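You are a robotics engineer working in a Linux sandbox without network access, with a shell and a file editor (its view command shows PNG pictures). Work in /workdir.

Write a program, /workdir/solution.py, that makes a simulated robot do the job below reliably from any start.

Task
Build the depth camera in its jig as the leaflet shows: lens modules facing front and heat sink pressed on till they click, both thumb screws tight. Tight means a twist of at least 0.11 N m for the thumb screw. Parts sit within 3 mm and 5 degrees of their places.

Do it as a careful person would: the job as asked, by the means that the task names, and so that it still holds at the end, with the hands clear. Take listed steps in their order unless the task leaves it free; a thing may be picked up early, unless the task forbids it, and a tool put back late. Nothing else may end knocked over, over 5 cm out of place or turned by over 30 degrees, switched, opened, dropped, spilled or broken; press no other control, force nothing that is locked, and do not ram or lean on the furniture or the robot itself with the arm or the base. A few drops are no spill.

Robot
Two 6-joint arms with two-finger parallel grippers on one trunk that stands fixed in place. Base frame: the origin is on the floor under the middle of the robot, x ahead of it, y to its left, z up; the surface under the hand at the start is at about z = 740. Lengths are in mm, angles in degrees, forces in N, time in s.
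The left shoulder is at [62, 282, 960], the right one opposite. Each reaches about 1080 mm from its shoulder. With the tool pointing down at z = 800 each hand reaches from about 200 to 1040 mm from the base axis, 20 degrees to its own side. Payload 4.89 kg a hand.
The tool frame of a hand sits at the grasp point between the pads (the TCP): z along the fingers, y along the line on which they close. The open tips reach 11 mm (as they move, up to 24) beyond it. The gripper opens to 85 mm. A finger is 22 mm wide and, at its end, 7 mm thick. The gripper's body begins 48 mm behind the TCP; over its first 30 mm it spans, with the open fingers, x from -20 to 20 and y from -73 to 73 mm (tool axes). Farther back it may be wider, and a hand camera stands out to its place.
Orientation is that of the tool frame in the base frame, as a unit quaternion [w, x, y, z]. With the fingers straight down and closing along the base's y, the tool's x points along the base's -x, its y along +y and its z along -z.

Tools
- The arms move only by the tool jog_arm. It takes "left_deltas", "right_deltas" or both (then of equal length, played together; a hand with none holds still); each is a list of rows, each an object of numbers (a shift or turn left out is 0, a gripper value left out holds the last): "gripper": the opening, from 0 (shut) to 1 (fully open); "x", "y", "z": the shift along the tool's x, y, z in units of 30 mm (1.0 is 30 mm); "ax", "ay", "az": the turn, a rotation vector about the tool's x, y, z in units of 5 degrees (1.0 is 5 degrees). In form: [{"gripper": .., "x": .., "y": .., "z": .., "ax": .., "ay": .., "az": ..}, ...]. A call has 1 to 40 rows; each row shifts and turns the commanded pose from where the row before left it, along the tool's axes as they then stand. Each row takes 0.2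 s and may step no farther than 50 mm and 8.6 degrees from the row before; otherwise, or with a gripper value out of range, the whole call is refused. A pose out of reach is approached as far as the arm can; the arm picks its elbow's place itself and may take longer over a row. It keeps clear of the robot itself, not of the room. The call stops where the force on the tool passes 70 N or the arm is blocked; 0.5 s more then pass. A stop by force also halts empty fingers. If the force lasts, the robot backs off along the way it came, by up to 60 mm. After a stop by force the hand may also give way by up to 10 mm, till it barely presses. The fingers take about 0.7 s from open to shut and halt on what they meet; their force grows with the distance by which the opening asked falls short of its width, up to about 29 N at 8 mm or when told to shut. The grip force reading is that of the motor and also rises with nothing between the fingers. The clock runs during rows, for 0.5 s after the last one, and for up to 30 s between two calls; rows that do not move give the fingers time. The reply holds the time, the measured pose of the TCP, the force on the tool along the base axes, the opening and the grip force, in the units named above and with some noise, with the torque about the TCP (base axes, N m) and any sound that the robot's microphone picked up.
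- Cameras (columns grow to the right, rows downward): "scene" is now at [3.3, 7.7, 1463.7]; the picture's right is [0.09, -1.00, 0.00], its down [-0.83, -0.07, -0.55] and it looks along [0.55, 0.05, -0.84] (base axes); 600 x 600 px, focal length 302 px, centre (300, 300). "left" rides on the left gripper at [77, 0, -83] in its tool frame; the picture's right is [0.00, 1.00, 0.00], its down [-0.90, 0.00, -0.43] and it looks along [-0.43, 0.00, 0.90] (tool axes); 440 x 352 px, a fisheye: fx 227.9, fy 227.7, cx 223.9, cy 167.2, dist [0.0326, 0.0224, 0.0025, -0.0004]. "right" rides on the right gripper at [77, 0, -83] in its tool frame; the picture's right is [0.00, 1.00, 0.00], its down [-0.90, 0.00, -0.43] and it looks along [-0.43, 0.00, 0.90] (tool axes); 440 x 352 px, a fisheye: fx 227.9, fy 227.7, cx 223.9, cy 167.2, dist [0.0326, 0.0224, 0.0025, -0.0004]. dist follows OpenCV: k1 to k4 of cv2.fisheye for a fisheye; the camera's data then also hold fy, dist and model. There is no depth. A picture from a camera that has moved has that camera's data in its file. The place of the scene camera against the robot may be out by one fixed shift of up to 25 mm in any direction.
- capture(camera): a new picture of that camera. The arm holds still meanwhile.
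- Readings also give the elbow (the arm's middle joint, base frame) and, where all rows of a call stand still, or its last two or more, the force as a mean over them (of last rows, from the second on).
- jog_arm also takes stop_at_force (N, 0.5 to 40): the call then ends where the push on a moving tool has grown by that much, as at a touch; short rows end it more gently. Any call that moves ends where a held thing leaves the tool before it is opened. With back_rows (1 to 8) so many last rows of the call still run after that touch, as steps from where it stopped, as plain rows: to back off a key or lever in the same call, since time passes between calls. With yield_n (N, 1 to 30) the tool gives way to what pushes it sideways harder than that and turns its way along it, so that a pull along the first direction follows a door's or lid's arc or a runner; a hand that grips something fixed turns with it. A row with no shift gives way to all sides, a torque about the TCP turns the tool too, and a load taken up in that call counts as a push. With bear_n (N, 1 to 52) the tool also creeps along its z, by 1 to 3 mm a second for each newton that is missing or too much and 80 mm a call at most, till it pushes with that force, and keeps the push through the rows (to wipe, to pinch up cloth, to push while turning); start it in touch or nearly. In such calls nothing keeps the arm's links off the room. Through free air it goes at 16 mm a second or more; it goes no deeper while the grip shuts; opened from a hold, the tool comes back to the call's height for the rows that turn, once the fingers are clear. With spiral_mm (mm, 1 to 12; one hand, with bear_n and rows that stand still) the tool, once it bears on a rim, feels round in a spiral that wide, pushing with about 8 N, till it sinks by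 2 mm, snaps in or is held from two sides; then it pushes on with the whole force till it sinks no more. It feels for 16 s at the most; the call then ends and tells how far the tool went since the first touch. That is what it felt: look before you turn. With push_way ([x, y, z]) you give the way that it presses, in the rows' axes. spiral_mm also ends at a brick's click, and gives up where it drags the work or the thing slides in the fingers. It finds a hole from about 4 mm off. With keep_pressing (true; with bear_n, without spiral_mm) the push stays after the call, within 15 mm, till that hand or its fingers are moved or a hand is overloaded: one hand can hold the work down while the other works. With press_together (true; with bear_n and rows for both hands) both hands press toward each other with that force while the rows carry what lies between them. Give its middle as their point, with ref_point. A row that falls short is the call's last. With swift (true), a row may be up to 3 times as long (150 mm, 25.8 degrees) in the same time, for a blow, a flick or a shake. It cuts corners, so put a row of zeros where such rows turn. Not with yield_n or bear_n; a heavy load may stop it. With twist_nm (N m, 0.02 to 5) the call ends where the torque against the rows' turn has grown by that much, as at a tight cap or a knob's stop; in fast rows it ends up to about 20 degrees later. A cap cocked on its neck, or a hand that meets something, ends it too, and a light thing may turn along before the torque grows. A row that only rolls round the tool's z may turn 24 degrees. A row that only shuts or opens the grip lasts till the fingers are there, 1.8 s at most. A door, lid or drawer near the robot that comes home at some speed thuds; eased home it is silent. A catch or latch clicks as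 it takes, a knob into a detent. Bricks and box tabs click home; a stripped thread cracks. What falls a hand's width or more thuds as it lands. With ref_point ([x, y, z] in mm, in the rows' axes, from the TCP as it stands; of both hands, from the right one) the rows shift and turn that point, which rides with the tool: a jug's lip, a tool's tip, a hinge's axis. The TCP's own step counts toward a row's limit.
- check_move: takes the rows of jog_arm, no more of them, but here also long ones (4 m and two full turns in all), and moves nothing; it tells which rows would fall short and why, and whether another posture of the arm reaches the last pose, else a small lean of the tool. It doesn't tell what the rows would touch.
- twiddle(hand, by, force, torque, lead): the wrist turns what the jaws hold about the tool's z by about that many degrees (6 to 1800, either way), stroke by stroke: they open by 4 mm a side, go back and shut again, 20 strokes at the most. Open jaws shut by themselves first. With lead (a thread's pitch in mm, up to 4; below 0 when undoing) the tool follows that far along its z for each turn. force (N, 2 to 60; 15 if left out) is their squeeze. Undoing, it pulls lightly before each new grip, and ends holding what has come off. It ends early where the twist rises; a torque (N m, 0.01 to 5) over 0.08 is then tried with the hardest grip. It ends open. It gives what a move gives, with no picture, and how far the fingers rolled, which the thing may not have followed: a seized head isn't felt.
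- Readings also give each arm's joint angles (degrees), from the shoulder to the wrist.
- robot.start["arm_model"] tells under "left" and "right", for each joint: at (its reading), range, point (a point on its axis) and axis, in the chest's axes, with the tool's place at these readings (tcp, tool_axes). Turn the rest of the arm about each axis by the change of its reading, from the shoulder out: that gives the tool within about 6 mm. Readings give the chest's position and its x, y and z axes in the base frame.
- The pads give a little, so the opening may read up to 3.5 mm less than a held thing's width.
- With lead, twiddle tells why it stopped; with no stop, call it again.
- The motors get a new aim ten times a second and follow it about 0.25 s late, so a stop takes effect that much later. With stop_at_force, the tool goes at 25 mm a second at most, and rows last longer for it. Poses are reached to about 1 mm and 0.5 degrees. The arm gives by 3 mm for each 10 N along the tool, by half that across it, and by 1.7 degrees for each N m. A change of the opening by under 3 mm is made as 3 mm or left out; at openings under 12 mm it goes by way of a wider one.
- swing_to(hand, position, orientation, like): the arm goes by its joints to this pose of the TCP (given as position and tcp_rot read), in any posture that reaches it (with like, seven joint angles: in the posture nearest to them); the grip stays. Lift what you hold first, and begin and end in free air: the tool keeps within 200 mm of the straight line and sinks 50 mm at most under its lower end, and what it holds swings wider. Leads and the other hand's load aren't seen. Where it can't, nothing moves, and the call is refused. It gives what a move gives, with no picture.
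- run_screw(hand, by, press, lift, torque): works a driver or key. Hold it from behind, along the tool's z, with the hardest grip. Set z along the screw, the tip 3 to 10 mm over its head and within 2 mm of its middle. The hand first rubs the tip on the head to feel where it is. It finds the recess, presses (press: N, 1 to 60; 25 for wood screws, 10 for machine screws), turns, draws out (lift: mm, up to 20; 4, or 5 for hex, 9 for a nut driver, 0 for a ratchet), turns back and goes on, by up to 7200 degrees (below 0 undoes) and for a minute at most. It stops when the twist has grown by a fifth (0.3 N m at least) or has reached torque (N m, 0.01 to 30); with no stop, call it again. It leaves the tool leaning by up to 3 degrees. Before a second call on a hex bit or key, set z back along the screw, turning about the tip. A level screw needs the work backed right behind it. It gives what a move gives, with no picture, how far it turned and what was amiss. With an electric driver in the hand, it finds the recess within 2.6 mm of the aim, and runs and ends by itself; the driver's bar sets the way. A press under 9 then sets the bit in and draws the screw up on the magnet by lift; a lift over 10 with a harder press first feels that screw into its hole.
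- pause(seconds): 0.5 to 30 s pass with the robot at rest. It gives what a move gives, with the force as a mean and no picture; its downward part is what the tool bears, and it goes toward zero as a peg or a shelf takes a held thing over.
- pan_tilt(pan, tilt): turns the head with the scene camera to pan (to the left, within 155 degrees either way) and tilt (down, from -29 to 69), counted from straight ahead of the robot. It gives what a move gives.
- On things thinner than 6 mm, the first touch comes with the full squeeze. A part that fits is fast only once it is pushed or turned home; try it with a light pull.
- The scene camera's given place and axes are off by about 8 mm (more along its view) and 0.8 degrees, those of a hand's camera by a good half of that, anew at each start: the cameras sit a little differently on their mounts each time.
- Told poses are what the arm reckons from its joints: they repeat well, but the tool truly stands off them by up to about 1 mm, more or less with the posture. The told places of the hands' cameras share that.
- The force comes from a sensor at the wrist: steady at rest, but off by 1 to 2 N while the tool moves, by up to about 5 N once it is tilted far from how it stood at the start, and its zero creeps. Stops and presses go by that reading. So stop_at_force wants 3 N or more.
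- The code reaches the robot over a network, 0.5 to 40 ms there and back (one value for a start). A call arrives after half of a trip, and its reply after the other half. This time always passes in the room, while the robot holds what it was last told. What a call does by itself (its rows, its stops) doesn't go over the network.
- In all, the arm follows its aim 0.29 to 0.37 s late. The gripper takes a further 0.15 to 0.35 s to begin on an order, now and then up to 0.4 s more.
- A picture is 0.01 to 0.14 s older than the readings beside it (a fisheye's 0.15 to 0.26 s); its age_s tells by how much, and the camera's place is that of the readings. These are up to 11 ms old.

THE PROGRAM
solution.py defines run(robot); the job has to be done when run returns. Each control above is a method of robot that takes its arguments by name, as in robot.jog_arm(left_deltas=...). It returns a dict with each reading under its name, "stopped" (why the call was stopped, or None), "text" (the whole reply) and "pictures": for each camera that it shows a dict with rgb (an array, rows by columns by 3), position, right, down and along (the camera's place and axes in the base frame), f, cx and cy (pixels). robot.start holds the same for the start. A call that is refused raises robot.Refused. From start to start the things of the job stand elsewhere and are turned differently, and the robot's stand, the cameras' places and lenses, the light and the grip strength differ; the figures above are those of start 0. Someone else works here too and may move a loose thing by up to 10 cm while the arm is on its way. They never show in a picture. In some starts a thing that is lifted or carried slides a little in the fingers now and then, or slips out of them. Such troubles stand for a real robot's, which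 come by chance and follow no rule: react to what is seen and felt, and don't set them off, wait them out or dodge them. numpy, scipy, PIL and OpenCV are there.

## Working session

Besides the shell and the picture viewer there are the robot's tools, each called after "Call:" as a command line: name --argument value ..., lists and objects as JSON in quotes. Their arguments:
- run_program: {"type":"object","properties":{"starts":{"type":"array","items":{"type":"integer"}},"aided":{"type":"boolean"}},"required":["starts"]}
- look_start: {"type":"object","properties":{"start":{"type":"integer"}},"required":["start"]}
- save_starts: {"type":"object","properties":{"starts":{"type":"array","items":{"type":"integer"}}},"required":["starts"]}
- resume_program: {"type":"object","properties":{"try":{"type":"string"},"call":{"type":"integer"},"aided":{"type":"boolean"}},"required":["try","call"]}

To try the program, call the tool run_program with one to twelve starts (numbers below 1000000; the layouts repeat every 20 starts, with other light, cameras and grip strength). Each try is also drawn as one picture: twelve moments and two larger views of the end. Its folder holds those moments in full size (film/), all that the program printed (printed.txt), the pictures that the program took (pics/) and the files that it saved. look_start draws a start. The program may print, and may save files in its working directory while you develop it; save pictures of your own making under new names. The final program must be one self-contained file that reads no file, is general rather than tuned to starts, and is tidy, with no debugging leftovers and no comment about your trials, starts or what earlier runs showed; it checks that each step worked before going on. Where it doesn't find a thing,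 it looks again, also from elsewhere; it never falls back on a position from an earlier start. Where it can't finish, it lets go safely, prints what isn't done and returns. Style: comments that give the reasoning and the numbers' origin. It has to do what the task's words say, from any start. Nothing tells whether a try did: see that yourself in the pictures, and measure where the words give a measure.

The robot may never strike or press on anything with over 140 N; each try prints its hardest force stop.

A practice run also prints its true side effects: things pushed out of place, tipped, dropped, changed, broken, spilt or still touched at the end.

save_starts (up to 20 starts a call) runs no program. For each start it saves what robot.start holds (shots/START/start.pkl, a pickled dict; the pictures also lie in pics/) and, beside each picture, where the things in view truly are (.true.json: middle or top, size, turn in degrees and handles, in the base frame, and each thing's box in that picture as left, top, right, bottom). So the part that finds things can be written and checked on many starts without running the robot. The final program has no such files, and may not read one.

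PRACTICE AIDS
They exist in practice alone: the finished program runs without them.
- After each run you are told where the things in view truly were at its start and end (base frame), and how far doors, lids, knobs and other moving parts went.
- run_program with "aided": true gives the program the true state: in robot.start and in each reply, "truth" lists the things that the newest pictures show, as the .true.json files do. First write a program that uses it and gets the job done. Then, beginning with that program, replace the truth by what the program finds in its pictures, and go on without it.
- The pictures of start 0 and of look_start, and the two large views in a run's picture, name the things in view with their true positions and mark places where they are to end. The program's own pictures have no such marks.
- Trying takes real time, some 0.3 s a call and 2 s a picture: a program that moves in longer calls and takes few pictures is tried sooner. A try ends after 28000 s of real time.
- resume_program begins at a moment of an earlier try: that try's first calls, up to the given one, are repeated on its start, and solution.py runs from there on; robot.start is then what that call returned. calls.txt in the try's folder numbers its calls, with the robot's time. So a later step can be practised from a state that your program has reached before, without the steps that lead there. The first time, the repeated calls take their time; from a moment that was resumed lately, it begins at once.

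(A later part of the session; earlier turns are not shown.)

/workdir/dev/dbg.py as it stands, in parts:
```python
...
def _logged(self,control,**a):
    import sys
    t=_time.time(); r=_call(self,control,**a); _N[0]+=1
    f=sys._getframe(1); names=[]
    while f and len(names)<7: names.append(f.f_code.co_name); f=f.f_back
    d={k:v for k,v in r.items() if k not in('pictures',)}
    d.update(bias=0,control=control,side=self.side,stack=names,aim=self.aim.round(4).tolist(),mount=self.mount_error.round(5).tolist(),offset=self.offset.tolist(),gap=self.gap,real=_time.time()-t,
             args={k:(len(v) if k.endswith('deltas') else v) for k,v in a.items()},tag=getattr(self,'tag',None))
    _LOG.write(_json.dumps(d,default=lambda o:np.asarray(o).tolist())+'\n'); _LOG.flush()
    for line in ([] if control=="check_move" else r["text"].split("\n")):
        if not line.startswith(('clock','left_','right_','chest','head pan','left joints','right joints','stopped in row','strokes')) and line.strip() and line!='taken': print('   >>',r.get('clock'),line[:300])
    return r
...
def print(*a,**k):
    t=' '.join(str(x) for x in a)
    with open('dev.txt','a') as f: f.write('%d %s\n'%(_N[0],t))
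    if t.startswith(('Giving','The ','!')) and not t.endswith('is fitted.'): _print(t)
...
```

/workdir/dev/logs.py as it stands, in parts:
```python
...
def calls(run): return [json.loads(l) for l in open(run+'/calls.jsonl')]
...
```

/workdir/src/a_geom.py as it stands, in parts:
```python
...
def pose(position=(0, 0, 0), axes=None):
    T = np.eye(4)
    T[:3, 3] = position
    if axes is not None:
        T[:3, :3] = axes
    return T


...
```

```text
truly, at the end (base frame, mm): circuit board middle [737.0, -20.0, 766.0], turned -90.0 degrees; face plate middle [689.0, -20.0, 770.0], turned -90.0 degrees; camera cover middle [745.0, -20.0, 793.0], turned -89.0 degrees; heat sink middle [605.0, 280.0, 754.0], turned -73.0 degrees; thumb screw middle [793.0, 20.0, 792.0], turned -110.0 degrees; thumb screw middle [793.0, -60.0, 792.0], turned -13.0 degrees; black lead middle [587.0, 505.0, 743.0]; treat box left lid wing middle [599.0, -537.0, 741.0], turned to 0.0 degrees (shut 90.0, open 0.0); treat box left back ear middle [590.0, -646.0, 741.0], turned to 0.0 degrees (shut 90.0, open 0.0); black plug middle [680.0, 459.0, 746.0], turned -90.0 degrees; black plug middle [680.0, 551.0, 746.0], turned -90.0 degrees; green plug middle [680.0, 590.0, 746.0], turned -90.0 degrees; treat box lid flap middle [710.0, -439.0, 741.0], turned to 0.0 degrees (shut 90.0, open 0.0); treat box lid middle [710.0, -540.0, 741.0], turned to 0.0 degrees (shut 90.0, open 0.0); parts pad middle [664.0, -265.0, 750.0], turned -65.0 degrees; treat box left side middle [589.0, -757.0, 741.0], turned to 0.0 degrees (shut 90.0, open 0.0)
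truly, parts that move: treat box lid flap turns from 90 (shut) to 0 (open) degrees: 0 at the start, 0 to 0 on the way, 0 at the end; treat box lid turns from 90 (shut) to 0 (open) degrees: 0 at the start, 0 to 0 on the way, 0 at the end; treat box right lid wing turns from 90 (shut) to 0 (open) degrees: 0 at the start, 0 to 0 on the way, 0 at the end; treat box left lid wing turns from 90 (shut) to 0 (open) degrees: 0 at the start, 0 to 0 on the way, 0 at the end; treat box left back ear turns from 90 (shut) to 0 (open) degrees: 0 at the start, 0 to 0 on the way, 0 at the end; treat box back wall turns from 90 (shut) to 0 (open) degrees: -0 at the start, -0 to -0 on the way, -0 at the end; treat box right back ear turns from 90 (shut) to 0 (open) degrees: 0 at the start, 0 to 0 on the way, 0 at the end; treat box left side turns from 90 (shut) to 0 (open) degrees: 0 at the start, 0 to 0 on the way, 0 at the end
The yellow lens module: DROP row 3.
The blue lens module: DROP row 7.
The heat sink: the left arm stopped: stopped in row 7 (left hand): the held thing left the tool; the commanded pose is now the measured one.
The heat sink: it is no longer where it was.
The heat sink: it is no longer where it was.
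The heat sink: it is no longer where it was.
The heat sink: the heat sink is nowhere to be seen.
! FAILED the heat sink could not be fitted
The face plate: DROP row 2.

start 56: the program ran to its end; ended at 944 s after 547 calls; force stops 0; side effects: none; picture: runs/020_start56/film.png
truly, at the start (base frame, mm): circuit board middle [724.0, 233.0, 758.0], turned 90.0 degrees; face plate middle [526.0, -109.0, 761.0], turned -96.0 degrees; camera cover middle [679.0, -116.0, 755.0], turned 145.0 degrees; lens module middle [561.0, 176.0, 752.0], turned -111.0 degrees; lens module middle [559.0, 366.0, 754.0], turned -88.0 degrees; lens module middle [561.0, 301.0, 754.0], turned -88.0 degrees; heat sink middle [653.0, 365.0, 754.0], turned 87.0 degrees; thumb screw middle [601.0, -217.0, 763.0], turned -71.0 degrees; thumb screw middle [649.0, -227.0, 763.0], turned 84.0 degrees; parts pad middle [624.0, 303.0, 746.0], turned -88.0 degrees; parts pad middle [597.0, -146.0, 750.0], turned -96.0 degrees; camera case middle [695.0, 80.0, 768.0], turned -90.0 degrees; black plug middle [630.0, 559.0, 746.0], turned -90.0 degrees; black lead middle [537.0, 605.0, 743.0]; black plug middle [629.0, 651.0, 746.0], turned -90.0 degrees
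truly, at the end (base frame, mm): circuit board middle [688.0, 79.0, 766.0], turned -90.0 degrees; face plate middle [639.0, 80.0, 770.0], turned -90.0 degrees; camera cover middle [691.0, 19.0, 789.0], turned -132.0 degrees; lens module middle [658.0, 109.0, 770.0], turned -90.0 degrees; lens module middle [658.0, 79.0, 770.0], turned -89.0 degrees; heat sink middle [715.0, 79.0, 770.0], turned 90.0 degrees; thumb screw middle [601.0, -217.0, 763.0], turned -71.0 degrees; thumb screw middle [649.0, -227.0, 763.0], turned 84.0 degrees; treat box left lid wing middle [550.0, -437.0, 741.0], turned to 0.0 degrees (shut 90.0, open 0.0); treat box left back ear middle [540.0, -546.0, 741.0], turned to 0.0 degrees (shut 90.0, open 0.0); black lead middle [537.0, 605.0, 743.0]; treat box left side middle [540.0, -656.0, 741.0], turned to 0.0 degrees (shut 90.0, open 0.0); black plug middle [630.0, 559.0, 746.0], turned -90.0 degrees; treat box lid middle [660.0, -440.0, 741.0], turned to 0.0 degrees (shut 90.0, open 0.0); treat box back wall middle [660.0, -546.0, 741.0], turned to -0.0 degrees (shut 90.0, open 0.0); parts pad middle [624.0, 303.0, 746.0], turned -88.0 degrees
truly, parts that move: treat box lid flap turns from 90 (shut) to 0 (open) degrees: 0 at the start, 0 to 0 on the way, 0 at the end; treat box lid turns from 90 (shut) to 0 (open) degrees: 0 at the start, 0 to 0 on the way, 0 at the end; treat box right lid wing turns from 90 (shut) to 0 (open) degrees: 0 at the start, 0 to 0 on the way, 0 at the end; treat box left lid wing turns from 90 (shut) to 0 (open) degrees: 0 at the start, 0 to 0 on the way, 0 at the end; treat box left back ear turns from 90 (shut) to 0 (open) degrees: 0 at the start, 0 to 0 on the way, 0 at the end; treat box left side turns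 from 90 (shut) to 0 (open) degrees: 0 at the start, 0 to 0 on the way, 0 at the end; treat box back wall turns from 90 (shut) to 0 (open) degrees: -0 at the start, -0 to -0 on the way, -0 at the end; treat box right back ear turns from 90 (shut) to 0 (open) degrees: 0 at the start, 0 to 0 on the way, 0 at the end
The circuit board: DROP row 15.
The yellow lens module: DROP row 11.
The heat sink: DROP row 11.
The face plate: DROP row 3.
The cover: DROP row 14.
The cover: the cover is nowhere to be seen.
! FAILED the cover could not be fitted

start 57: the program ran to its end; ended at 1398 s after 645 calls; force stops 0; side effects: none; picture: runs/020_start57/film.png
truly, at the start (base frame, mm): circuit board middle [422.0, 183.0, 751.0], turned 156.0 degrees; face plate middle [491.0, -108.0, 761.0], turned -88.0 degrees; camera cover middle [449.0, 29.0, 752.0], turned -169.0 degrees; lens module middle [474.0, 285.0, 754.0], turned -129.0 degrees; lens module middle [479.0, 394.0, 754.0], turned -93.0 degrees; lens module middle [476.0, 329.0, 754.0], turned -93.0 degrees; heat sink middle [582.0, 388.0, 754.0], turned -93.0 degrees; thumb screw middle [570.0, -210.0, 763.0], turned 92.0 degrees; thumb screw middle [630.0, -207.0, 763.0], turned 92.0 degrees; parts pad middle [567.0, -135.0, 750.0], turned -88.0 degrees; black plug middle [530.0, 559.0, 746.0], turned -90.0 degrees; parts pad middle [539.0, 325.0, 746.0], turned -93.0 degrees; camera case middle [595.0, 80.0, 768.0], turned -90.0 degrees; black plug middle [529.0, 651.0, 746.0], turned -90.0 degrees; green plug middle [529.0, 690.0, 746.0], turned -90.0 degrees; black lead middle [437.0, 605.0, 743.0]
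truly, at the end (base frame, mm): circuit board middle [587.0, 80.0, 766.0], turned -90.0 degrees; face plate middle [538.0, 79.0, 770.0], turned -90.0 degrees; camera cover middle [595.0, 80.0, 793.0], turned -90.0 degrees; lens module middle [557.0, 110.0, 770.0], turned -90.0 degrees; lens module middle [557.0, 80.0, 770.0], turned -90.0 degrees; lens module middle [557.0, 50.0, 770.0], turned -90.0 degrees; heat sink middle [614.0, 80.0, 770.0], turned -89.0 degrees; thumb screw middle [643.0, 40.0, 792.0], turned -140.0 degrees; thumb screw middle [642.0, 120.0, 792.0], turned 37.0 degrees; treat box left lid wing middle [450.0, -437.0, 741.0], turned to 0.0 degrees (shut 90.0, open 0.0); treat box left back ear middle [440.0, -546.0, 741.0], turned to 0.0 degrees (shut 90.0, open 0.0); black lead middle [437.0, 605.0, 743.0]; black plug middle [530.0, 559.0, 746.0], turned -90.0 degrees; treat box lid middle [560.0, -440.0, 741.0], turned to 0.0 degrees (shut 90.0, open 0.0); treat box back wall middle [560.0, -546.0, 741.0], turned to -0.0 degrees (shut 90.0, open 0.0); treat box left side middle [440.0, -657.0, 741.0], turned to 0.0 degrees (shut 90.0, open 0.0)
truly, parts that move: treat box lid flap turns from 90 (shut) to 0 (open) degrees: 0 at the start, 0 to 0 on the way, 0 at the end; treat box lid turns from 90 (shut) to 0 (open) degrees: 0 at the start, 0 to 0 on the way, 0 at the end; treat box right lid wing turns from 90 (shut) to 0 (open) degrees: 0 at the start, 0 to 0 on the way, 0 at the end; treat box left lid wing turns from 90 (shut) to 0 (open) degrees: 0 at the start, 0 to 0 on the way, 0 at the end; treat box left back ear turns from 90 (shut) to 0 (open) degrees: 0 at the start, 0 to 0 on the way, 0 at the end; treat box back wall turns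 from 90 (shut) to 0 (open) degrees: -0 at the start, -0 to -0 on the way, -0 at the end; treat box left side turns from 90 (shut) to 0 (open) degrees: 0 at the start, 0 to 0 on the way, 0 at the end
The circuit board: DROP row 7.
The blue lens module: DROP row 10.
The heat sink: it is no longer where it was.
The heat sink: DROP row 7.
The face plate: DROP row 2.
The left thumb screw: DROP row 9.
The right thumb screw: DROP row 1.

start 58: the program ran to its end; ended at 956 s after 392 calls; force stops 0; side effects: none; picture: runs/020_start58/film.png
truly, at the start (base frame, mm): circuit board middle [694.0, 407.0, 751.0], turned -28.0 degrees; face plate middle [507.0, -151.0, 761.0], turned -85.0 degrees; camera cover middle [609.0, -110.0, 755.0], turned 129.0 degrees; lens module middle [474.0, 106.0, 749.0], turned 21.0 degrees; lens module middle [500.0, 387.0, 754.0], turned -86.0 degrees; lens module middle [505.0, 322.0, 754.0], turned -86.0 degrees; heat sink middle [603.0, 394.0, 754.0], turned -86.0 degrees; thumb screw middle [609.0, -264.0, 756.0], turned 67.0 degrees; thumb screw middle [670.0, -255.0, 756.0], turned -71.0 degrees; parts pad middle [585.0, -174.0, 750.0], turned -85.0 degrees; parts pad middle [567.0, 327.0, 746.0], turned -86.0 degrees; camera case middle [595.0, 80.0, 768.0], turned -90.0 degrees; black plug middle [530.0, 559.0, 746.0], turned -90.0 degrees; camera leaflet middle [850.0, 13.0, 873.0], turned -83.0 degrees; treat box lid flap middle [560.0, -339.0, 741.0], turned to 0.0 degrees (shut 90.0, open 0.0); black plug middle [530.0, 651.0, 746.0], turned -90.0 degrees
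truly, at the end (base frame, mm): circuit board middle [588.0, 79.0, 766.0], turned -89.0 degrees; face plate middle [539.0, 79.0, 770.0], turned -90.0 degrees; camera cover middle [594.0, 79.0, 793.0], turned -90.0 degrees; lens module middle [557.0, 108.0, 770.0], turned -90.0 degrees; lens module middle [558.0, 78.0, 770.0], turned -90.0 degrees; lens module middle [558.0, 48.0, 770.0], turned -89.0 degrees; heat sink middle [615.0, 79.0, 770.0], turned -89.0 degrees; thumb screw middle [643.0, 120.0, 792.0], turned -104.0 degrees; thumb screw middle [643.0, 40.0, 792.0], turned 101.0 degrees; treat box left lid wing middle [449.0, -437.0, 741.0], turned to 0.0 degrees (shut 90.0, open 0.0); treat box left back ear middle [440.0, -546.0, 741.0], turned to 0.0 degrees (shut 90.0, open 0.0); black lead middle [437.0, 605.0, 743.0]; black plug middle [530.0, 559.0, 746.0], turned -90.0 degrees; treat box lid middle [560.0, -440.0, 741.0], turned to 0.0 degrees (shut 90.0, open 0.0); treat box back wall middle [560.0, -546.0, 741.0], turned to -0.0 degrees (shut 90.0, open 0.0); treat box left side middle [439.0, -657.0, 741.0], turned to 0.0 degrees (shut 90.0, open 0.0)
truly, parts that move: treat box lid flap turns from 90 (shut) to 0 (open) degrees: 0 at the start, 0 to 0 on the way, 0 at the end; treat box lid turns from 90 (shut) to 0 (open) degrees: 0 at the start, 0 to 0 on the way, 0 at the end; treat box right lid wing turns from 90 (shut) to 0 (open) degrees: 0 at the start, 0 to 0 on the way, 0 at the end; treat box left lid wing turns from 90 (shut) to 0 (open) degrees: 0 at the start, 0 to 0 on the way, 0 at the end; treat box left back ear turns from 90 (shut) to 0 (open) degrees: 0 at the start, 0 to 0 on the way, 0 at the end; treat box back wall turns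 from 90 (shut) to 0 (open) degrees: -0 at the start, -0 to -0 on the way, -0 at the end; treat box left side turns from 90 (shut) to 0 (open) degrees: 0 at the start, 0 to 0 on the way, 0 at the end; treat box right back ear turns from 90 (shut) to 0 (open) degrees: 0 at the start, 0 to 0 on the way, 0 at the end
The circuit board: DROP row 12.
The face plate: DROP row 5.
The cover: DROP row 8.

start 59: the program ran to its end; ended at 1385 s after 598 calls; force stops 0; side effects: none; picture: runs/020_start59/film.png
truly, at the start (base frame, mm): circuit board middle [522.0, 133.0, 761.0], turned 118.0 degrees; face plate middle [463.0, -279.0, 761.0], turned -82.0 degrees; camera cover middle [642.0, -247.0, 754.0], turned 7.0 degrees; lens module middle [439.0, 114.0, 754.0], turned -91.0 degrees; lens module middle [441.0, 244.0, 754.0], turned -91.0 degrees; lens module middle [440.0, 179.0, 754.0], turned -91.0 degrees; heat sink middle [544.0, 242.0, 754.0], turned -91.0 degrees; thumb screw middle [552.0, -373.0, 763.0], turned 98.0 degrees; thumb screw middle [637.0, -365.0, 754.0], turned 96.0 degrees; parts pad middle [542.0, -298.0, 750.0], turned -82.0 degrees; parts pad middle [503.0, 178.0, 746.0], turned -91.0 degrees; treat box lid flap middle [560.0, -489.0, 741.0], turned to 0.0 degrees (shut 90.0, open 0.0); camera leaflet middle [831.0, 7.0, 873.0], turned -86.0 degrees; camera case middle [595.0, -70.0, 768.0], turned -90.0 degrees; black plug middle [530.0, 409.0, 746.0], turned -90.0 degrees; treat box right lid wing middle [671.0, -587.0, 741.0], turned to 0.0 degrees (shut 90.0, open 0.0)
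truly, at the end (base frame, mm): circuit board middle [587.0, -69.0, 766.0], turned -90.0 degrees; face plate middle [539.0, -70.0, 770.0], turned -90.0 degrees; camera cover middle [595.0, -70.0, 793.0], turned -90.0 degrees; lens module middle [557.0, -39.0, 770.0], turned -90.0 degrees; lens module middle [557.0, -69.0, 770.0], turned -89.0 degrees; lens module middle [558.0, -99.0, 770.0], turned -90.0 degrees; heat sink middle [614.0, -69.0, 770.0], turned -90.0 degrees; thumb screw middle [643.0, -109.0, 792.0], turned -160.0 degrees; thumb screw middle [643.0, -29.0, 792.0], turned -65.0 degrees; black lead middle [437.0, 455.0, 743.0]; black plug middle [530.0, 501.0, 746.0], turned -90.0 degrees; treat box left lid wing middle [450.0, -587.0, 741.0], turned to 0.0 degrees (shut 90.0, open 0.0); green plug middle [529.0, 540.0, 746.0], turned -90.0 degrees; black plug middle [530.0, 409.0, 746.0], turned -90.0 degrees; treat box lid flap middle [560.0, -489.0, 741.0], turned to 0.0 degrees (shut 90.0, open 0.0); treat box lid middle [560.0, -590.0, 741.0], turned to 0.0 degrees (shut 90.0, open 0.0)
truly, parts that move: treat box lid flap turns from 90 (shut) to 0 (open) degrees: 0 at the start, 0 to 0 on the way, 0 at the end; treat box right lid wing turns from 90 (shut) to 0 (open) degrees: 0 at the start, 0 to 0 on the way, 0 at the end; treat box lid turns from 90 (shut) to 0 (open) degrees: 0 at the start, 0 to 0 on the way, 0 at the end; treat box left lid wing turns from 90 (shut) to 0 (open) degrees: 0 at the start, 0 to 0 on the way, 0 at the end; treat box left back ear turns from 90 (shut) to 0 (open) degrees: 0 at the start, 0 to 0 on the way, 0 at the end
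The red lens module: DROP row 2.
The blue lens module: DROP row 6.
The heat sink: DROP row 2.
The face plate: DROP row 8.
The left thumb screw: the fingers shut to 12.9 mm, not to 17.6.
The left thumb screw: DROP row 12.
The right thumb screw: DROP row 8.

start 60: the program ran to its end; ended at 2229 s after 1477 calls; force stops 0; side effects: none; picture: runs/020_start60/film.png
truly, at the start (base frame, mm): circuit board middle [773.0, 349.0, 751.0], turned -80.0 degrees; face plate middle [554.0, -164.0, 761.0], turned -93.0 degrees; camera cover middle [709.0, -136.0, 754.0], turned 173.0 degrees; lens module middle [558.0, 3.0, 749.0], turned 88.0 degrees; lens module middle [586.0, 354.0, 754.0], turned -96.0 degrees; lens module middle [578.0, 273.0, 754.0], turned -133.0 degrees; heat sink middle [689.0, 344.0, 754.0], turned -96.0 degrees; thumb screw middle [635.0, -251.0, 754.0], turned -33.0 degrees; thumb screw middle [674.0, -248.0, 756.0], turned 145.0 degrees; parts pad middle [642.0, 283.0, 746.0], turned -96.0 degrees; black plug middle [630.0, 509.0, 746.0], turned -90.0 degrees; parts pad middle [627.0, -199.0, 750.0], turned -93.0 degrees; black lead middle [537.0, 555.0, 743.0]; black plug middle [630.0, 601.0, 746.0], turned -90.0 degrees; camera case middle [695.0, 30.0, 768.0], turned -90.0 degrees; green plug middle [630.0, 640.0, 746.0], turned -90.0 degrees
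truly, at the end (base frame, mm): circuit board middle [687.0, 30.0, 766.0], turned -89.0 degrees; face plate middle [639.0, 29.0, 770.0], turned -89.0 degrees; camera cover middle [694.0, 30.0, 793.0], turned -90.0 degrees; heat sink middle [709.0, 149.0, 752.0], turned 104.0 degrees; thumb screw middle [743.0, 70.0, 792.0], turned -41.0 degrees; thumb screw middle [743.0, -10.0, 792.0], turned 101.0 degrees; treat box left lid wing middle [549.0, -487.0, 741.0], turned to 0.0 degrees (shut 90.0, open 0.0); black lead middle [537.0, 555.0, 743.0]; treat box left back ear middle [540.0, -596.0, 741.0], turned to 0.0 degrees (shut 90.0, open 0.0); black plug middle [630.0, 509.0, 746.0], turned -90.0 degrees; black plug middle [630.0, 601.0, 746.0], turned -90.0 degrees; treat box lid middle [660.0, -490.0, 741.0], turned to 0.0 degrees (shut 90.0, open 0.0); treat box lid flap middle [660.0, -389.0, 741.0], turned to 0.0 degrees (shut 90.0, open 0.0); treat box left side middle [539.0, -707.0, 741.0], turned to 0.0 degrees (shut 90.0, open 0.0); green plug middle [630.0, 640.0, 746.0], turned -90.0 degrees; treat box back wall middle [660.0, -596.0, 741.0], turned to -0.0 degrees (shut 90.0, open 0.0)
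truly, parts that move: treat box lid flap turns from 90 (shut) to 0 (open) degrees: 0 at the start, 0 to 0 on the way, 0 at the end; treat box lid turns from 90 (shut) to 0 (open) degrees: 0 at the start, 0 to 0 on the way, 0 at the end; treat box right lid wing turns from 90 (shut) to 0 (open) degrees: 0 at the start, 0 to 0 on the way, 0 at the end; treat box left lid wing turns from 90 (shut) to 0 (open) degrees: 0 at the start, 0 to 0 on the way, 0 at the end; treat box left back ear turns from 90 (shut) to 0 (open) degrees: 0 at the start, 0 to 0 on the way, 0 at the end; treat box left side turns from 90 (shut) to 0 (open) degrees: 0 at the start, 0 to 0 on the way, 0 at the end; treat box back wall turns from 90 (shut) to 0 (open) degrees: -0 at the start, -0 to -0 on the way, -0 at the end; treat box right back ear turns from 90 (shut) to 0 (open) degrees: 0 at the start, 0 to 0 on the way, 0 at the end
The circuit board: DROP row 8.
The red lens module: it is no longer where it was.
The yellow lens module: DROP row 3.
The blue lens module: DROP row 2.
The heat sink: DROP row 9.
The heat sink: it is no longer where it was.
The heat sink: the heat sink is nowhere to be seen.
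! FAILED the heat sink could not be fitted
The face plate: DROP row 1.
The left thumb screw: DROP row 9.
The left thumb screw: the right arm stopped: stopped in row 4 (right hand): the held thing left the tool; the commanded pose is now the measured one.
The left thumb screw: the right arm stopped: stopped in row 12 (right hand): the force on the tool changed by as much as was asked; the commanded pose now lies on the row's line, as far along as the tool got.
The left thumb screw: the right arm stopped: stopped in row 11 (right hand): the force on the tool changed by as much as was asked; the commanded pose now lies on the row's line, as far along as the tool got.
The left thumb screw: the right arm stopped: stopped in row 11 (right hand): the force on the tool changed by as much as was asked; the commanded pose now lies on the row's line, as far along as the tool got.
The left thumb screw: the right arm stopped: stopped in row 11 (right hand): the force on the tool changed by as much as was asked; the commanded pose now lies on the row's line, as far along as the tool got.
The left thumb screw: the right arm stopped: stopped in row 5 (right hand): the held thing left the tool; the commanded pose is now the measured one.
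The left thumb screw: the fingers can't get at it.

start 61: the program ran to its end; ended at 1279 s after 543 calls; force stops 0; side effects: none; picture: runs/020_start61/film.png
truly, at the start (base frame, mm): circuit board middle [617.0, 172.0, 755.0], turned -169.0 degrees; face plate middle [523.0, -206.0, 761.0], turned -89.0 degrees; camera cover middle [487.0, -32.0, 753.0], turned 123.0 degrees; lens module middle [551.0, 162.0, 754.0], turned 10.0 degrees; lens module middle [534.0, 340.0, 754.0], turned -81.0 degrees; lens module middle [545.0, 276.0, 754.0], turned -81.0 degrees; heat sink middle [636.0, 357.0, 754.0], turned -81.0 degrees; thumb screw middle [599.0, -310.0, 763.0], turned 91.0 degrees; thumb screw middle [671.0, -332.0, 754.0], turned 31.0 degrees; parts pad middle [598.0, -235.0, 750.0], turned -89.0 degrees; parts pad middle [607.0, 286.0, 746.0], turned -81.0 degrees; camera case middle [645.0, 30.0, 768.0], turned -90.0 degrees; treat box lid flap middle [610.0, -389.0, 741.0], turned to 0.0 degrees (shut 90.0, open 0.0); black plug middle [580.0, 509.0, 746.0], turned -90.0 degrees; black lead middle [487.0, 555.0, 743.0]; camera leaflet middle [901.0, 46.0, 873.0], turned -95.0 degrees
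truly, at the end (base frame, mm): circuit board middle [637.0, 29.0, 766.0], turned -89.0 degrees; face plate middle [589.0, 29.0, 770.0], turned -90.0 degrees; camera cover middle [645.0, 30.0, 793.0], turned -89.0 degrees; lens module middle [607.0, 59.0, 770.0], turned -89.0 degrees; lens module middle [608.0, 29.0, 770.0], turned -89.0 degrees; lens module middle [608.0, -1.0, 770.0], turned -90.0 degrees; heat sink middle [664.0, 30.0, 770.0], turned -89.0 degrees; thumb screw middle [693.0, 70.0, 792.0], turned -124.0 degrees; thumb screw middle [693.0, -10.0, 792.0], turned -64.0 degrees; treat box left lid wing middle [499.0, -487.0, 741.0], turned to 0.0 degrees (shut 90.0, open 0.0); black lead middle [487.0, 555.0, 743.0]; treat box left back ear middle [490.0, -596.0, 741.0], turned to 0.0 degrees (shut 90.0, open 0.0); black plug middle [580.0, 509.0, 746.0], turned -90.0 degrees; treat box lid middle [610.0, -490.0, 741.0], turned to 0.0 degrees (shut 90.0, open 0.0); black plug middle [580.0, 601.0, 746.0], turned -90.0 degrees; treat box lid flap middle [610.0, -389.0, 741.0], turned to 0.0 degrees (shut 90.0, open 0.0)
truly, parts that move: treat box lid flap turns from 90 (shut) to 0 (open) degrees: 0 at the start, 0 to 0 on the way, 0 at the end; treat box lid turns from 90 (shut) to 0 (open) degrees: 0 at the start, 0 to 0 on the way, 0 at the end; treat box right lid wing turns from 90 (shut) to 0 (open) degrees: 0 at the start, 0 to 0 on the way, 0 at the end; treat box left lid wing turns from 90 (shut) to 0 (open) degrees: 0 at the start, 0 to 0 on the way, 0 at the end; treat box left back ear turns from 90 (shut) to 0 (open) degrees: 0 at the start, 0 to 0 on the way, 0 at the end; treat box back wall turns from 90 (shut) to 0 (open) degrees: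 -0 at the start, -0 to -0 on the way, -0 at the end; treat box left side turns from 90 (shut) to 0 (open) degrees: 0 at the start, 0 to 0 on the way, 0 at the end; treat box right back ear turns from 90 (shut) to 0 (open) degrees: 0 at the start, 0 to 0 on the way, 0 at the end
The circuit board: DROP row 11.
The blue lens module: DROP row 6.
The face plate: DROP row 7.
The right thumb screw: DROP row 12.

start 62: the program ran to its end; ended at 1044 s after 424 calls; force stops 0; side effects: none; picture: runs/020_start62/film.png
truly, at the start (base frame, mm): circuit board middle [642.0, 176.0, 761.0], turned 53.0 degrees; face plate middle [586.0, -233.0, 761.0], turned -96.0 degrees; camera cover middle [721.0, -201.0, 755.0], turned -80.0 degrees; lens module middle [540.0, 153.0, 754.0], turned -98.0 degrees; lens module middle [573.0, 298.0, 754.0], turned -2.0 degrees; lens module middle [549.0, 217.0, 754.0], turned -98.0 degrees; heat sink middle [659.0, 268.0, 754.0], turned -98.0 degrees; thumb screw middle [661.0, -344.0, 763.0], turned 38.0 degrees; thumb screw middle [729.0, -332.0, 756.0], turned -98.0 degrees; parts pad middle [611.0, 209.0, 746.0], turned -98.0 degrees; parts pad middle [658.0, -271.0, 750.0], turned -96.0 degrees; black plug middle [630.0, 459.0, 746.0], turned -90.0 degrees; camera case middle [695.0, -20.0, 768.0], turned -90.0 degrees; black lead middle [537.0, 505.0, 743.0]; black plug middle [630.0, 551.0, 746.0], turned -90.0 degrees; treat box lid flap middle [660.0, -439.0, 741.0], turned to 0.0 degrees (shut 90.0, open 0.0)
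truly, at the end (base frame, mm): circuit board middle [688.0, -19.0, 766.0], turned -89.0 degrees; face plate middle [639.0, -21.0, 770.0], turned -89.0 degrees; camera cover middle [695.0, -20.0, 793.0], turned -89.0 degrees; lens module middle [658.0, 10.0, 770.0], turned -90.0 degrees; lens module middle [658.0, -20.0, 770.0], turned -89.0 degrees; lens module middle [658.0, -50.0, 770.0], turned -89.0 degrees; heat sink middle [715.0, -19.0, 770.0], turned -90.0 degrees; thumb screw middle [743.0, 20.0, 792.0], turned 19.0 degrees; black lead middle [537.0, 505.0, 743.0]; treat box left lid wing middle [549.0, -537.0, 741.0], turned to 0.0 degrees (shut 90.0, open 0.0); treat box left back ear middle [540.0, -646.0, 741.0], turned to 0.0 degrees (shut 90.0, open 0.0); black plug middle [630.0, 459.0, 746.0], turned -90.0 degrees; black plug middle [630.0, 551.0, 746.0], turned -90.0 degrees; green plug middle [630.0, 590.0, 746.0], turned -90.0 degrees; treat box lid flap middle [660.0, -439.0, 741.0], turned to 0.0 degrees (shut 90.0, open 0.0); treat box lid middle [660.0, -540.0, 741.0], turned to 0.0 degrees (shut 90.0, open 0.0)
truly, parts that move: treat box lid flap turns from 90 (shut) to 0 (open) degrees: 0 at the start, 0 to 0 on the way, 0 at the end; treat box lid turns from 90 (shut) to 0 (open) degrees: 0 at the start, 0 to 0 on the way, 0 at the end; treat box right lid wing turns from 90 (shut) to 0 (open) degrees: 0 at the start, 0 to 0 on the way, 0 at the end; treat box left lid wing turns from 90 (shut) to 0 (open) degrees: 0 at the start, 0 to 0 on the way, 0 at the end; treat box left back ear turns from 90 (shut) to 0 (open) degrees: 0 at the start, 0 to 0 on the way, 0 at the end; treat box back wall turns from 90 (shut) to 0 (open) degrees: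 -0 at the start, -0 to -0 on the way, -0 at the end
The yellow lens module: DROP row 10.
The cover: DROP row 3.

start 63: the program ran to its end; ended at 1464 s after 774 calls; force stops 5, the hardest at 105 N; side effects: none; picture: runs/020_start63/film.png
truly, at the start (base frame, mm): circuit board middle [594.0, 150.0, 760.0], turned -171.0 degrees; face plate middle [415.0, -259.0, 761.0], turned -88.0 degrees; camera cover middle [510.0, -225.0, 755.0], turned -52.0 degrees; lens module middle [433.0, 140.0, 754.0], turned 130.0 degrees; lens module middle [481.0, 305.0, 754.0], turned -107.0 degrees; lens module middle [462.0, 243.0, 754.0], turned -107.0 degrees; heat sink middle [560.0, 270.0, 754.0], turned 99.0 degrees; thumb screw middle [494.0, -361.0, 763.0], turned 92.0 degrees; thumb screw middle [541.0, -340.0, 756.0], turned -92.0 degrees; camera leaflet middle [811.0, -59.0, 873.0], turned -91.0 degrees; camera case middle [545.0, -20.0, 768.0], turned -90.0 degrees; parts pad middle [522.0, 225.0, 746.0], turned -107.0 degrees; parts pad middle [491.0, -286.0, 750.0], turned -88.0 degrees; black plug middle [480.0, 459.0, 746.0], turned -90.0 degrees; treat box lid flap middle [510.0, -439.0, 741.0], turned to 0.0 degrees (shut 90.0, open 0.0); black plug middle [480.0, 551.0, 746.0], turned -90.0 degrees
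truly, at the end (base frame, mm): circuit board middle [537.0, -20.0, 766.0], turned -90.0 degrees; face plate middle [488.0, -20.0, 770.0], turned -90.0 degrees; camera cover middle [545.0, -20.0, 793.0], turned -89.0 degrees; lens module middle [507.0, 10.0, 770.0], turned -90.0 degrees; lens module middle [507.0, -20.0, 770.0], turned -90.0 degrees; lens module middle [507.0, -50.0, 770.0], turned -90.0 degrees; heat sink middle [564.0, -19.0, 770.0], turned 91.0 degrees; thumb screw middle [593.0, -60.0, 792.0], turned -134.0 degrees; thumb screw middle [593.0, 20.0, 797.0], turned -6.0 degrees; black lead middle [387.0, 505.0, 743.0]; black plug middle [480.0, 459.0, 746.0], turned -90.0 degrees; treat box left lid wing middle [400.0, -537.0, 741.0], turned to 0.0 degrees (shut 90.0, open 0.0); black plug middle [480.0, 551.0, 746.0], turned -90.0 degrees; treat box lid flap middle [510.0, -439.0, 741.0], turned to 0.0 degrees (shut 90.0, open 0.0); treat box lid middle [510.0, -540.0, 741.0], turned to 0.0 degrees (shut 90.0, open 0.0); green plug middle [479.0, 590.0, 746.0], turned -90.0 degrees
truly, parts that move: treat box lid flap turns from 90 (shut) to 0 (open) degrees: 0 at the start, 0 to 0 on the way, 0 at the end; treat box lid turns from 90 (shut) to 0 (open) degrees: 0 at the start, 0 to 0 on the way, 0 at the end; treat box left lid wing turns from 90 (shut) to 0 (open) degrees: 0 at the start, 0 to 0 on the way, 0 at the end; treat box left back ear turns from 90 (shut) to 0 (open) degrees: 0 at the start, 0 to 0 on the way, 0 at the end; treat box back wall turns from 90 (shut) to 0 (open) degrees: -0 at the start, -0 to -0 on the way, -0 at the end; treat box right lid wing turns from 90 (shut) to 0 (open) degrees: 0 at the start, 0 to 0 on the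 way, 0 at the end
The red lens module: DROP row 4.
The blue lens module: the left arm stopped: stopped in row 8 (left hand): the held thing left the tool; the commanded pose is now the measured one.
The face plate: DROP row 7.
The cover: DROP row 6.
The cover: the right arm stopped: stopped in row 8 (right hand): the force on the tool passed its limit at 74 N (the readings are from after the stop); the commanded pose is now the measured one.
The left thumb screw: DROP row 15.
The left thumb screw: the right arm stopped: stopped in row 10 (right hand): the force on the tool passed its limit at 105 N (the readings are from after the stop); the commanded pose is now the measured one.
The left thumb screw: the right arm stopped: stopped in row 10 (right hand): the force on the tool passed its limit at 105 N (the readings are from after the stop); the commanded pose is now the measured one.
The left thumb screw: the right arm stopped: stopped in row 3 (right hand): the force on the tool passed its limit at 82 N (the readings are from after the stop); the commanded pose is now the measured one.
The left thumb screw: the right arm stopped: stopped in row 3 (right hand): the force on the tool passed its limit at 73 N (the readings are from after the stop); the commanded pose is now the measured one.
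The left thumb screw: the right arm stopped: stopped in row 3 (right hand): the force on the tool changed by as much as was asked; the commanded pose now lies on the row's line, as far along as the tool got.
The left thumb screw: the right arm stopped: stopped in row 3 (right hand): the force on the tool changed by as much as was asked; the commanded pose now lies on the row's line, as far along as the tool got.
The left thumb screw: the right arm stopped: stopped in row 3 (right hand): the force on the tool changed by as much as was asked; the commanded pose now lies on the row's line, as far along as the tool got.
The left thumb screw: the right arm stopped: stopped in row 3 (right hand): the force on the tool changed by as much as was asked; the commanded pose now lies on the row's line, as far along as the tool got.
! FAILED the left thumb screw could not be fitted
The right thumb screw: DROP row 1.
```

```bash
cd /workdir; grep -n "" runs/020_start63/dev.txt | awk -F: '{ $1=""; print }' | sed -n '/The cover: DROP/,/FAILED/p' | grep -v "feel\|press z" | cut -c1-230 | head -70
```

```text
(no output)
```

```bash
cd /workdir && sed -n '/The cover: DROP/,/FAILED/p' runs/020_start63/dev.txt | grep -v "feel\|press z" | cut -c1-230 | head -60
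```

```text
344 The cover: DROP row 6.
348 sightings cover [(0.7, [540.0, -98.0, 750.0]), (0.68, [804.0, -52.0, 767.0]), (0.46, [789.0, 66.0, 791.0]), (0.58, [765.0, -224.0, 756.0])]
357 make_out cover [540. -98. 750.] -> [542.06, -97.21, 750.06] [-0.0, 0.0, -91.16] tilt 0 sure 0.22
362    >> 616.7 stops so far: 1, the hardest at 74 N
362 The cover: the right arm stopped: stopped in row 8 (right hand): the force on the tool passed its limit at 74 N (the readings are from after the stop); the commanded pose is now the measured one.
363    >> 620.0 stops so far: 1, the hardest at 74 N
365    >> 621.9 stops so far: 1, the hardest at 74 N
366 sightings cover [(0.69, [540.0, -98.0, 750.0]), (0.79, [788.0, -235.0, 777.0])]
368    >> 627.0 stops so far: 1, the hardest at 74 N
371    >> 629.9 stops so far: 1, the hardest at 74 N
374    >> 632.8 stops so far: 1, the hardest at 74 N
375 make_out cover [ 788. -235.  777.] -> [824.62, -189.46, 747.0] [-0.0, 0.0, 36.42] tilt 0 sure 0.09
377    >> 639.2 stops so far: 1, the hardest at 74 N
380    >> 642.1 stops so far: 1, the hardest at 74 N
383    >> 645.0 stops so far: 1, the hardest at 74 N
384 make_out cover [540. -98. 750.] -> [541.67, -97.24, 749.78] [0.0, -0.0, 89.91] tilt 0 sure 0.23
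385    >> 655.1 stops so far: 1, the hardest at 74 N
387    >> 657.4 stops so far: 1, the hardest at 74 N
388 sightings cover [(0.39, [797.0, -153.0, 774.0]), (1.29, [541.0, -106.0, 773.0])]
390    >> 661.3 stops so far: 1, the hardest at 74 N
393    >> 664.2 stops so far: 1, the hardest at 74 N
396    >> 667.1 stops so far: 1, the hardest at 74 N
397 make_out cover [ 541. -106.  773.] -> [541.08, -104.73, 770.34] [24.26, 24.44, -87.71] tilt 31 sure 0.51
398 plan cover cost 28 open 29.5 seat pick [539.11, -118.63, 793.44] [-0.19, -173.32, -48.16] lean 31 roll -19 end [542.8, -19.59, 816.96] [0.03, 180.0, 0.0] lean 0 roll -27 room 16.1
399    >> 675.8 stops so far: 1, the hardest at 74 N
400 hover cover [0.12, 0.49, 0.09] [-0.0, 0.0, 0.0] share 0.72 paint 0.80
401    >> 679.0 stops so far: 1, the hardest at 74 N
402    >> 680.5 stops so far: 1, the hardest at 74 N
402 gripped 16.1 26.2 [ 0.74 -0.08 -0.84] missed [ 0.3  -0.28  0.32]
403    >> 682.1 stops so far: 1, the hardest at 74 N
404    >> 684.4 stops so far: 1, the hardest at 74 N
405 in hand cover [0.28, 0.03, -0.19] [-0.21, 0.4, 0.0] 0.66 paint 0.73 gap 16.1
405 base [-0.1, -0.04, 0.0] [-0.0, 0.0, -0.05] 0.77
406    >> 686.4 stops so far: 1, the hardest at 74 N
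407    >> 691.5 stops so far: 1, the hardest at 74 N
407 lowered 0.08 aside [0.0, 0.0, 0.0] [0.0, 0.0, 0.0] dxy [0.7  0.15] F [-0.6  0.5  1.6] [-0.04, -0.02, -0.01]
408    >> 692.5 stops so far: 1, the hardest at 74 N
409    >> 694.4 stops so far: 1, the hardest at 74 N
411    >> 697.1 stops so far: 1, the hardest at 74 N
414    >> 700.0 stops so far: 1, the hardest at 74 N
417    >> 702.9 stops so far: 1, the hardest at 74 N
418 confirm cover [-0.27, 0.31, 0.37] [-0.16, -0.07, -0.09] beside 0.4 above 0.4 turned 0.2 share 0.72 paint 0.69
418 The cover is fitted.
420    >> 706.6 stops so far: 1, the hardest at 74 N
423    >> 709.5 stops so far: 1, the hardest at 74 N
426    >> 712.4 stops so far: 1, the hardest at 74 N
427 make_out left thumb screw [ 541. -340.  756.] -> [541.17, -340.1, 753.4] [-0.0, -0.0, -0.0] tilt 0 sure 0.63
427 make_out right thumb screw [ 492. -362.  761.] -> [493.71, -360.88, 760.68] [-0.0, 0.0, 0.0] tilt 0 sure 0.55
428 plan left thumb screw cost 2 open 31.6 seat pick [541.17, -340.09, 780.81] [90.0, 155.88, -0.0] lean 0 roll -53 end [593.18, 20.59, 817.41] [46.43, -173.91, -0.0] lean 0 roll 1 room 3.7
429    >> 733.2 stops so far: 1, the hardest at 74 N
430 hover left thumb screw [0.24, -0.41, 0.0] [-0.0, -0.0, 0.0] share 0.62 paint 0.79
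431    >> 736.4 stops so far: 1, the hardest at 74 N
432    >> 737.6 stops so far: 1, the hardest at 74 N
432 gripped 17.5 25.2 [ 0.17 -0.06  0.26] missed [-0.87  0.09  0.36]
433    >> 739.3 stops so far: 1, the hardest at 74 N
434    >> 743.6 stops so far: 1, the hardest at 74 N
435    >> 744.9 stops so far: 1, the hardest at 74 N
436    >> 746.1 stops so far: 1, the hardest at 74 N
437    >> 748.0 stops so far: 1, the hardest at 74 N
437 The left thumb screw: DROP row 15.
```

```bash
cd /workdir && sed -i "s/'stopped in row','strokes'/'stopped in row','strokes','stops so far'/" dev/dbg.py && cat > dev/sh.sh <<'EOF'
#!/bin/bash
# sh.sh run first last : dev lines in that call range
awk -v a=$2 -v b=$3 '$1>=a && $1<=b' /workdir/runs/$1/dev.txt | grep -v "feel\|press z\|stops so far" | sed -E 's/; the commanded pose.*//; s/ \(the readings are from after the stop\)//; s/stopped in row/row/' | cut -c1-${4:-200}
EOF
chmod +x dev/sh.sh; dev/sh.sh 020_start63 437 640 | head -50; python3 - <<'EOF'
import json,numpy as np
C=[json.loads(l) for l in open('/workdir/runs/020_start63/calls.jsonl')]
for i,c in enumerate(C):
    if c.get('stopped') and 'passed its limit' in c['stopped']:
        p=[d for d in C[:i] if 'right_position' in d][-1]
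        print(i+1,c['stack'][:5],'from',p['right_position'],'to',c['right_position'],c['right_tcp_rot'],c['right_ft_force'],c['args'],c['gap'])
EOF
```

```text
437 The left thumb screw: DROP row 15.
441 sightings left thumb screw [(0.47, [772.0, -26.0, 754.0]), (0.38, [772.0, -26.0, 754.0]), (0.23, [607.0, 39.0, 748.0]), (-0.08, [493.0, 39.0, 756.0])]
450 make_out left thumb screw [772. -26. 754.] -> [778.83, -16.34, 747.91] [8.78, 66.33, -13.33] tilt 67 sure 0.00
455 The left thumb screw: the right arm stopped: row 10 (right hand): the force on the tool passed its limit at 105 N
459 sightings left thumb screw [(0.57, [777.0, -11.0, 758.0]), (0.49, [770.0, -26.0, 755.0]), (0.6, [607.0, 41.0, 754.0]), (0.09, [495.0, 39.0, 755.0]), (-0.04, [611.0, -81.0, 757.0])]
468 make_out left thumb screw [607.  41. 754.] -> [606.61, 29.26, 756.5] [-67.85, 70.19, 67.84] tilt 90 sure 0.00
477 make_out left thumb screw [777. -11. 758.] -> [765.98, -30.57, 772.04] [8.3, 77.21, -10.34] tilt 78 sure 0.12
482 The left thumb screw: the right arm stopped: row 10 (right hand): the force on the tool passed its limit at 105 N
486 sightings left thumb screw [(0.6, [776.0, 14.0, 757.0]), (0.53, [777.0, 16.0, 757.0]), (0.64, [771.0, -5.0, 756.0]), (0.32, [611.0, 33.0, 748.0]), (0.11, [494.0, 39.0, 758.0])]
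495 make_out left thumb screw [771.  -5. 756.] -> [765.56, -8.8, 768.36] [8.03, 77.04, -10.04] tilt 77 sure 0.17
506 make_out left thumb screw [776.  14. 757.] -> [769.79, 0.64, 767.17] [8.66, 71.84, -11.88] tilt 72 sure 0.00
508 The left thumb screw: the right arm stopped: row 3 (right hand): the force on the tool passed its limit at 82 N
512 sightings left thumb screw [(0.55, [774.0, 43.0, 756.0]), (0.63, [770.0, 29.0, 756.0]), (0.49, [775.0, 50.0, 758.0]), (0.01, [604.0, 39.0, 749.0]), (0.11, [502.0, 40.0, 761.0])]
521 make_out left thumb screw [770.  29. 756.] -> [766.77, 23.11, 765.94] [8.84, 76.99, -11.05] tilt 77 sure 0.19
532 make_out left thumb screw [774.  43. 756.] -> [765.52, 33.48, 780.38] [9.27, 89.65, -9.27] tilt 90 sure 0.00
534 The left thumb screw: the right arm stopped: row 3 (right hand): the force on the tool passed its limit at 73 N
538 sightings left thumb screw [(0.64, [774.0, 90.0, 761.0]), (0.6, [775.0, 89.0, 758.0]), (0.53, [771.0, 70.0, 754.0]), (0.33, [495.0, 38.0, 760.0]), (0.4, [606.0, 41.0, 750.0])]
549 make_out left thumb screw [774.  90. 761.] -> [765.84, 91.74, 771.28] [9.2, 68.42, -13.42] tilt 69 sure 0.22
561 make_out left thumb screw [775.  89. 758.] -> [767.02, 98.06, 761.47] [8.63, 79.01, -10.41] tilt 79 sure 0.21
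572 make_out left thumb screw [771.  70. 754.] -> [768.77, 71.97, 747.6] [-2.24, 89.98, 2.24] tilt 90 sure 0.00
576 sightings left thumb screw [(0.81, [493.0, -362.0, 761.0]), (0.11, [491.0, -69.0, 750.0]), (0.25, [611.0, -72.0, 754.0]), (-0.41, [475.0, 23.0, 769.0]), (-0.66, [622.0, 57.0, 753.0])]
585 make_out left thumb screw [ 493. -362.  761.] -> [493.54, -360.69, 761.11] [0.0, -0.0, 0.0] tilt 0 sure 0.62
586 plan left thumb screw cost 2 open 31.6 seat pick [493.54, -360.69, 788.52] [23.49, 178.46, 0.01] lean 0 roll -5 end [593.18, 20.59, 817.41] [46.43, -173.91, -0.0] lean 0 roll 1 room 3.2
588 hover left thumb screw [-0.07, 0.22, -0.0] [0.0, -0.0, -0.0] share 0.65 paint 0.76
590 gripped 17.8 26.1 [-0.33 -0.3  -0.08] missed [ 0.09  0.22 -0.25]
593 in hand left thumb screw [-0.2, -0.02, -0.18] [0.0, -0.06, -0.0] 0.40 paint 0.75 gap 17.8
593 base [-0.0, -0.03, 0.02] [-0.0, -0.0, 0.02] 0.68
597 in hand left thumb screw [-0.38, 0.01, -0.22] [0.0, -0.08, 0.0] 0.46 paint 0.63 gap 17.8
601 The left thumb screw: the right arm stopped: row 3 (right hand): the force on the tool changed by as much as was asked
610 make_out left thumb screw [ 494. -360.  763.] -> [493.39, -360.3, 760.96] [0.0, 0.0, -0.0] tilt 0 sure 0.63
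611 plan left thumb screw cost 2 open 31.6 seat pick [493.4, -360.3, 788.36] [-23.49, -178.45, -0.01] lean 0 roll -5 end [593.18, 20.59, 817.41] [46.43, -173.91, -0.0] lean 0 roll 1 room 3.0
613 hover left thumb screw [-0.25, 0.04, -0.0] [-0.0, -0.0, -0.0] share 0.65 paint 0.73
615 gripped 17.8 25.7 [-0.34 -0.22  0.35] missed [ 0.16  0.41 -0.3 ]
618 in hand left thumb screw [-0.05, -0.02, -0.04] [0.0, -0.04, -0.0] 0.40 paint 0.74 gap 17.5
618 base [0.06, -0.09, 0.01] [-0.0, -0.0, -0.05] 0.70
622 in hand left thumb screw [-0.09, 0.01, -0.02] [-0.0, -0.04, 0.0] 0.37 paint 0.64 gap 17.5
626 The left thumb screw: the right arm stopped: row 3 (right hand): the force on the tool changed by as much as was asked
635 make_out left thumb screw [ 493. -361.  764.] -> [493.77, -360.36, 761.05] [0.01, -0.0, 0.0] tilt 0 sure 0.63
636 plan left thumb screw cost 2 open 31.6 seat pick [493.77, -360.37, 788.46] [23.49, 178.46, 0.01] lean 0 roll -5 end [593.18, 20.59, 817.41] [46.43, -173.91, -0.0] lean 0 roll 1 room 3.1
638 hover left thumb screw [-0.16, -0.29, -0.0] [-0.0, -0.0, 0.0] share 0.65 paint 0.76
640 gripped 17.5 25.6 [-0.25 -0.43  0.24] missed [ 0.39 -0.05  0.01]
362 ['play', 'follow', '_follow2', 'travel', '_travel2'] from [797.2, -60.0, 856.9] to [817.0, -50.5, 862.1] [-0.035, -0.118, 0.992, 0.018] [-12.3, 5.4, 9.8] {'right_deltas': 11} 81.2
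455 ['play', 'follow', '_follow2', 'travel', '_travel2'] from [777.3, -30.4, 834.5] to [795.5, 11.2, 855.0] [-0.077, -0.345, 0.931, -0.092] [-9.7, 10.6, 9.9] {'right_deltas': 12} 83.6
482 ['play', 'follow', '_follow2', 'travel', '_travel2'] from [774.2, -31.0, 833.6] to [787.0, 3.8, 850.9] [-0.09, -0.348, 0.929, -0.083] [-4.2, 0.6, 3.7] {'right_deltas': 12} 84.3
508 ['play', 'follow', '_follow2', 'travel', '_travel2'] from [769.5, 12.9, 846.8] to [774.4, 17.9, 850.8] [-0.079, 0.731, -0.675, -0.052] [-6.3, 2.7, 0.3] {'right_deltas': 3} 84.0
534 ['play', 'follow', '_follow2', 'travel', '_travel2'] from [767.8, 41.5, 845.5] to [773.7, 55.8, 851.5] [-0.071, 0.73, -0.677, -0.055] [-12.2, -2.7, 1.6] {'right_deltas': 3} 84.7
```

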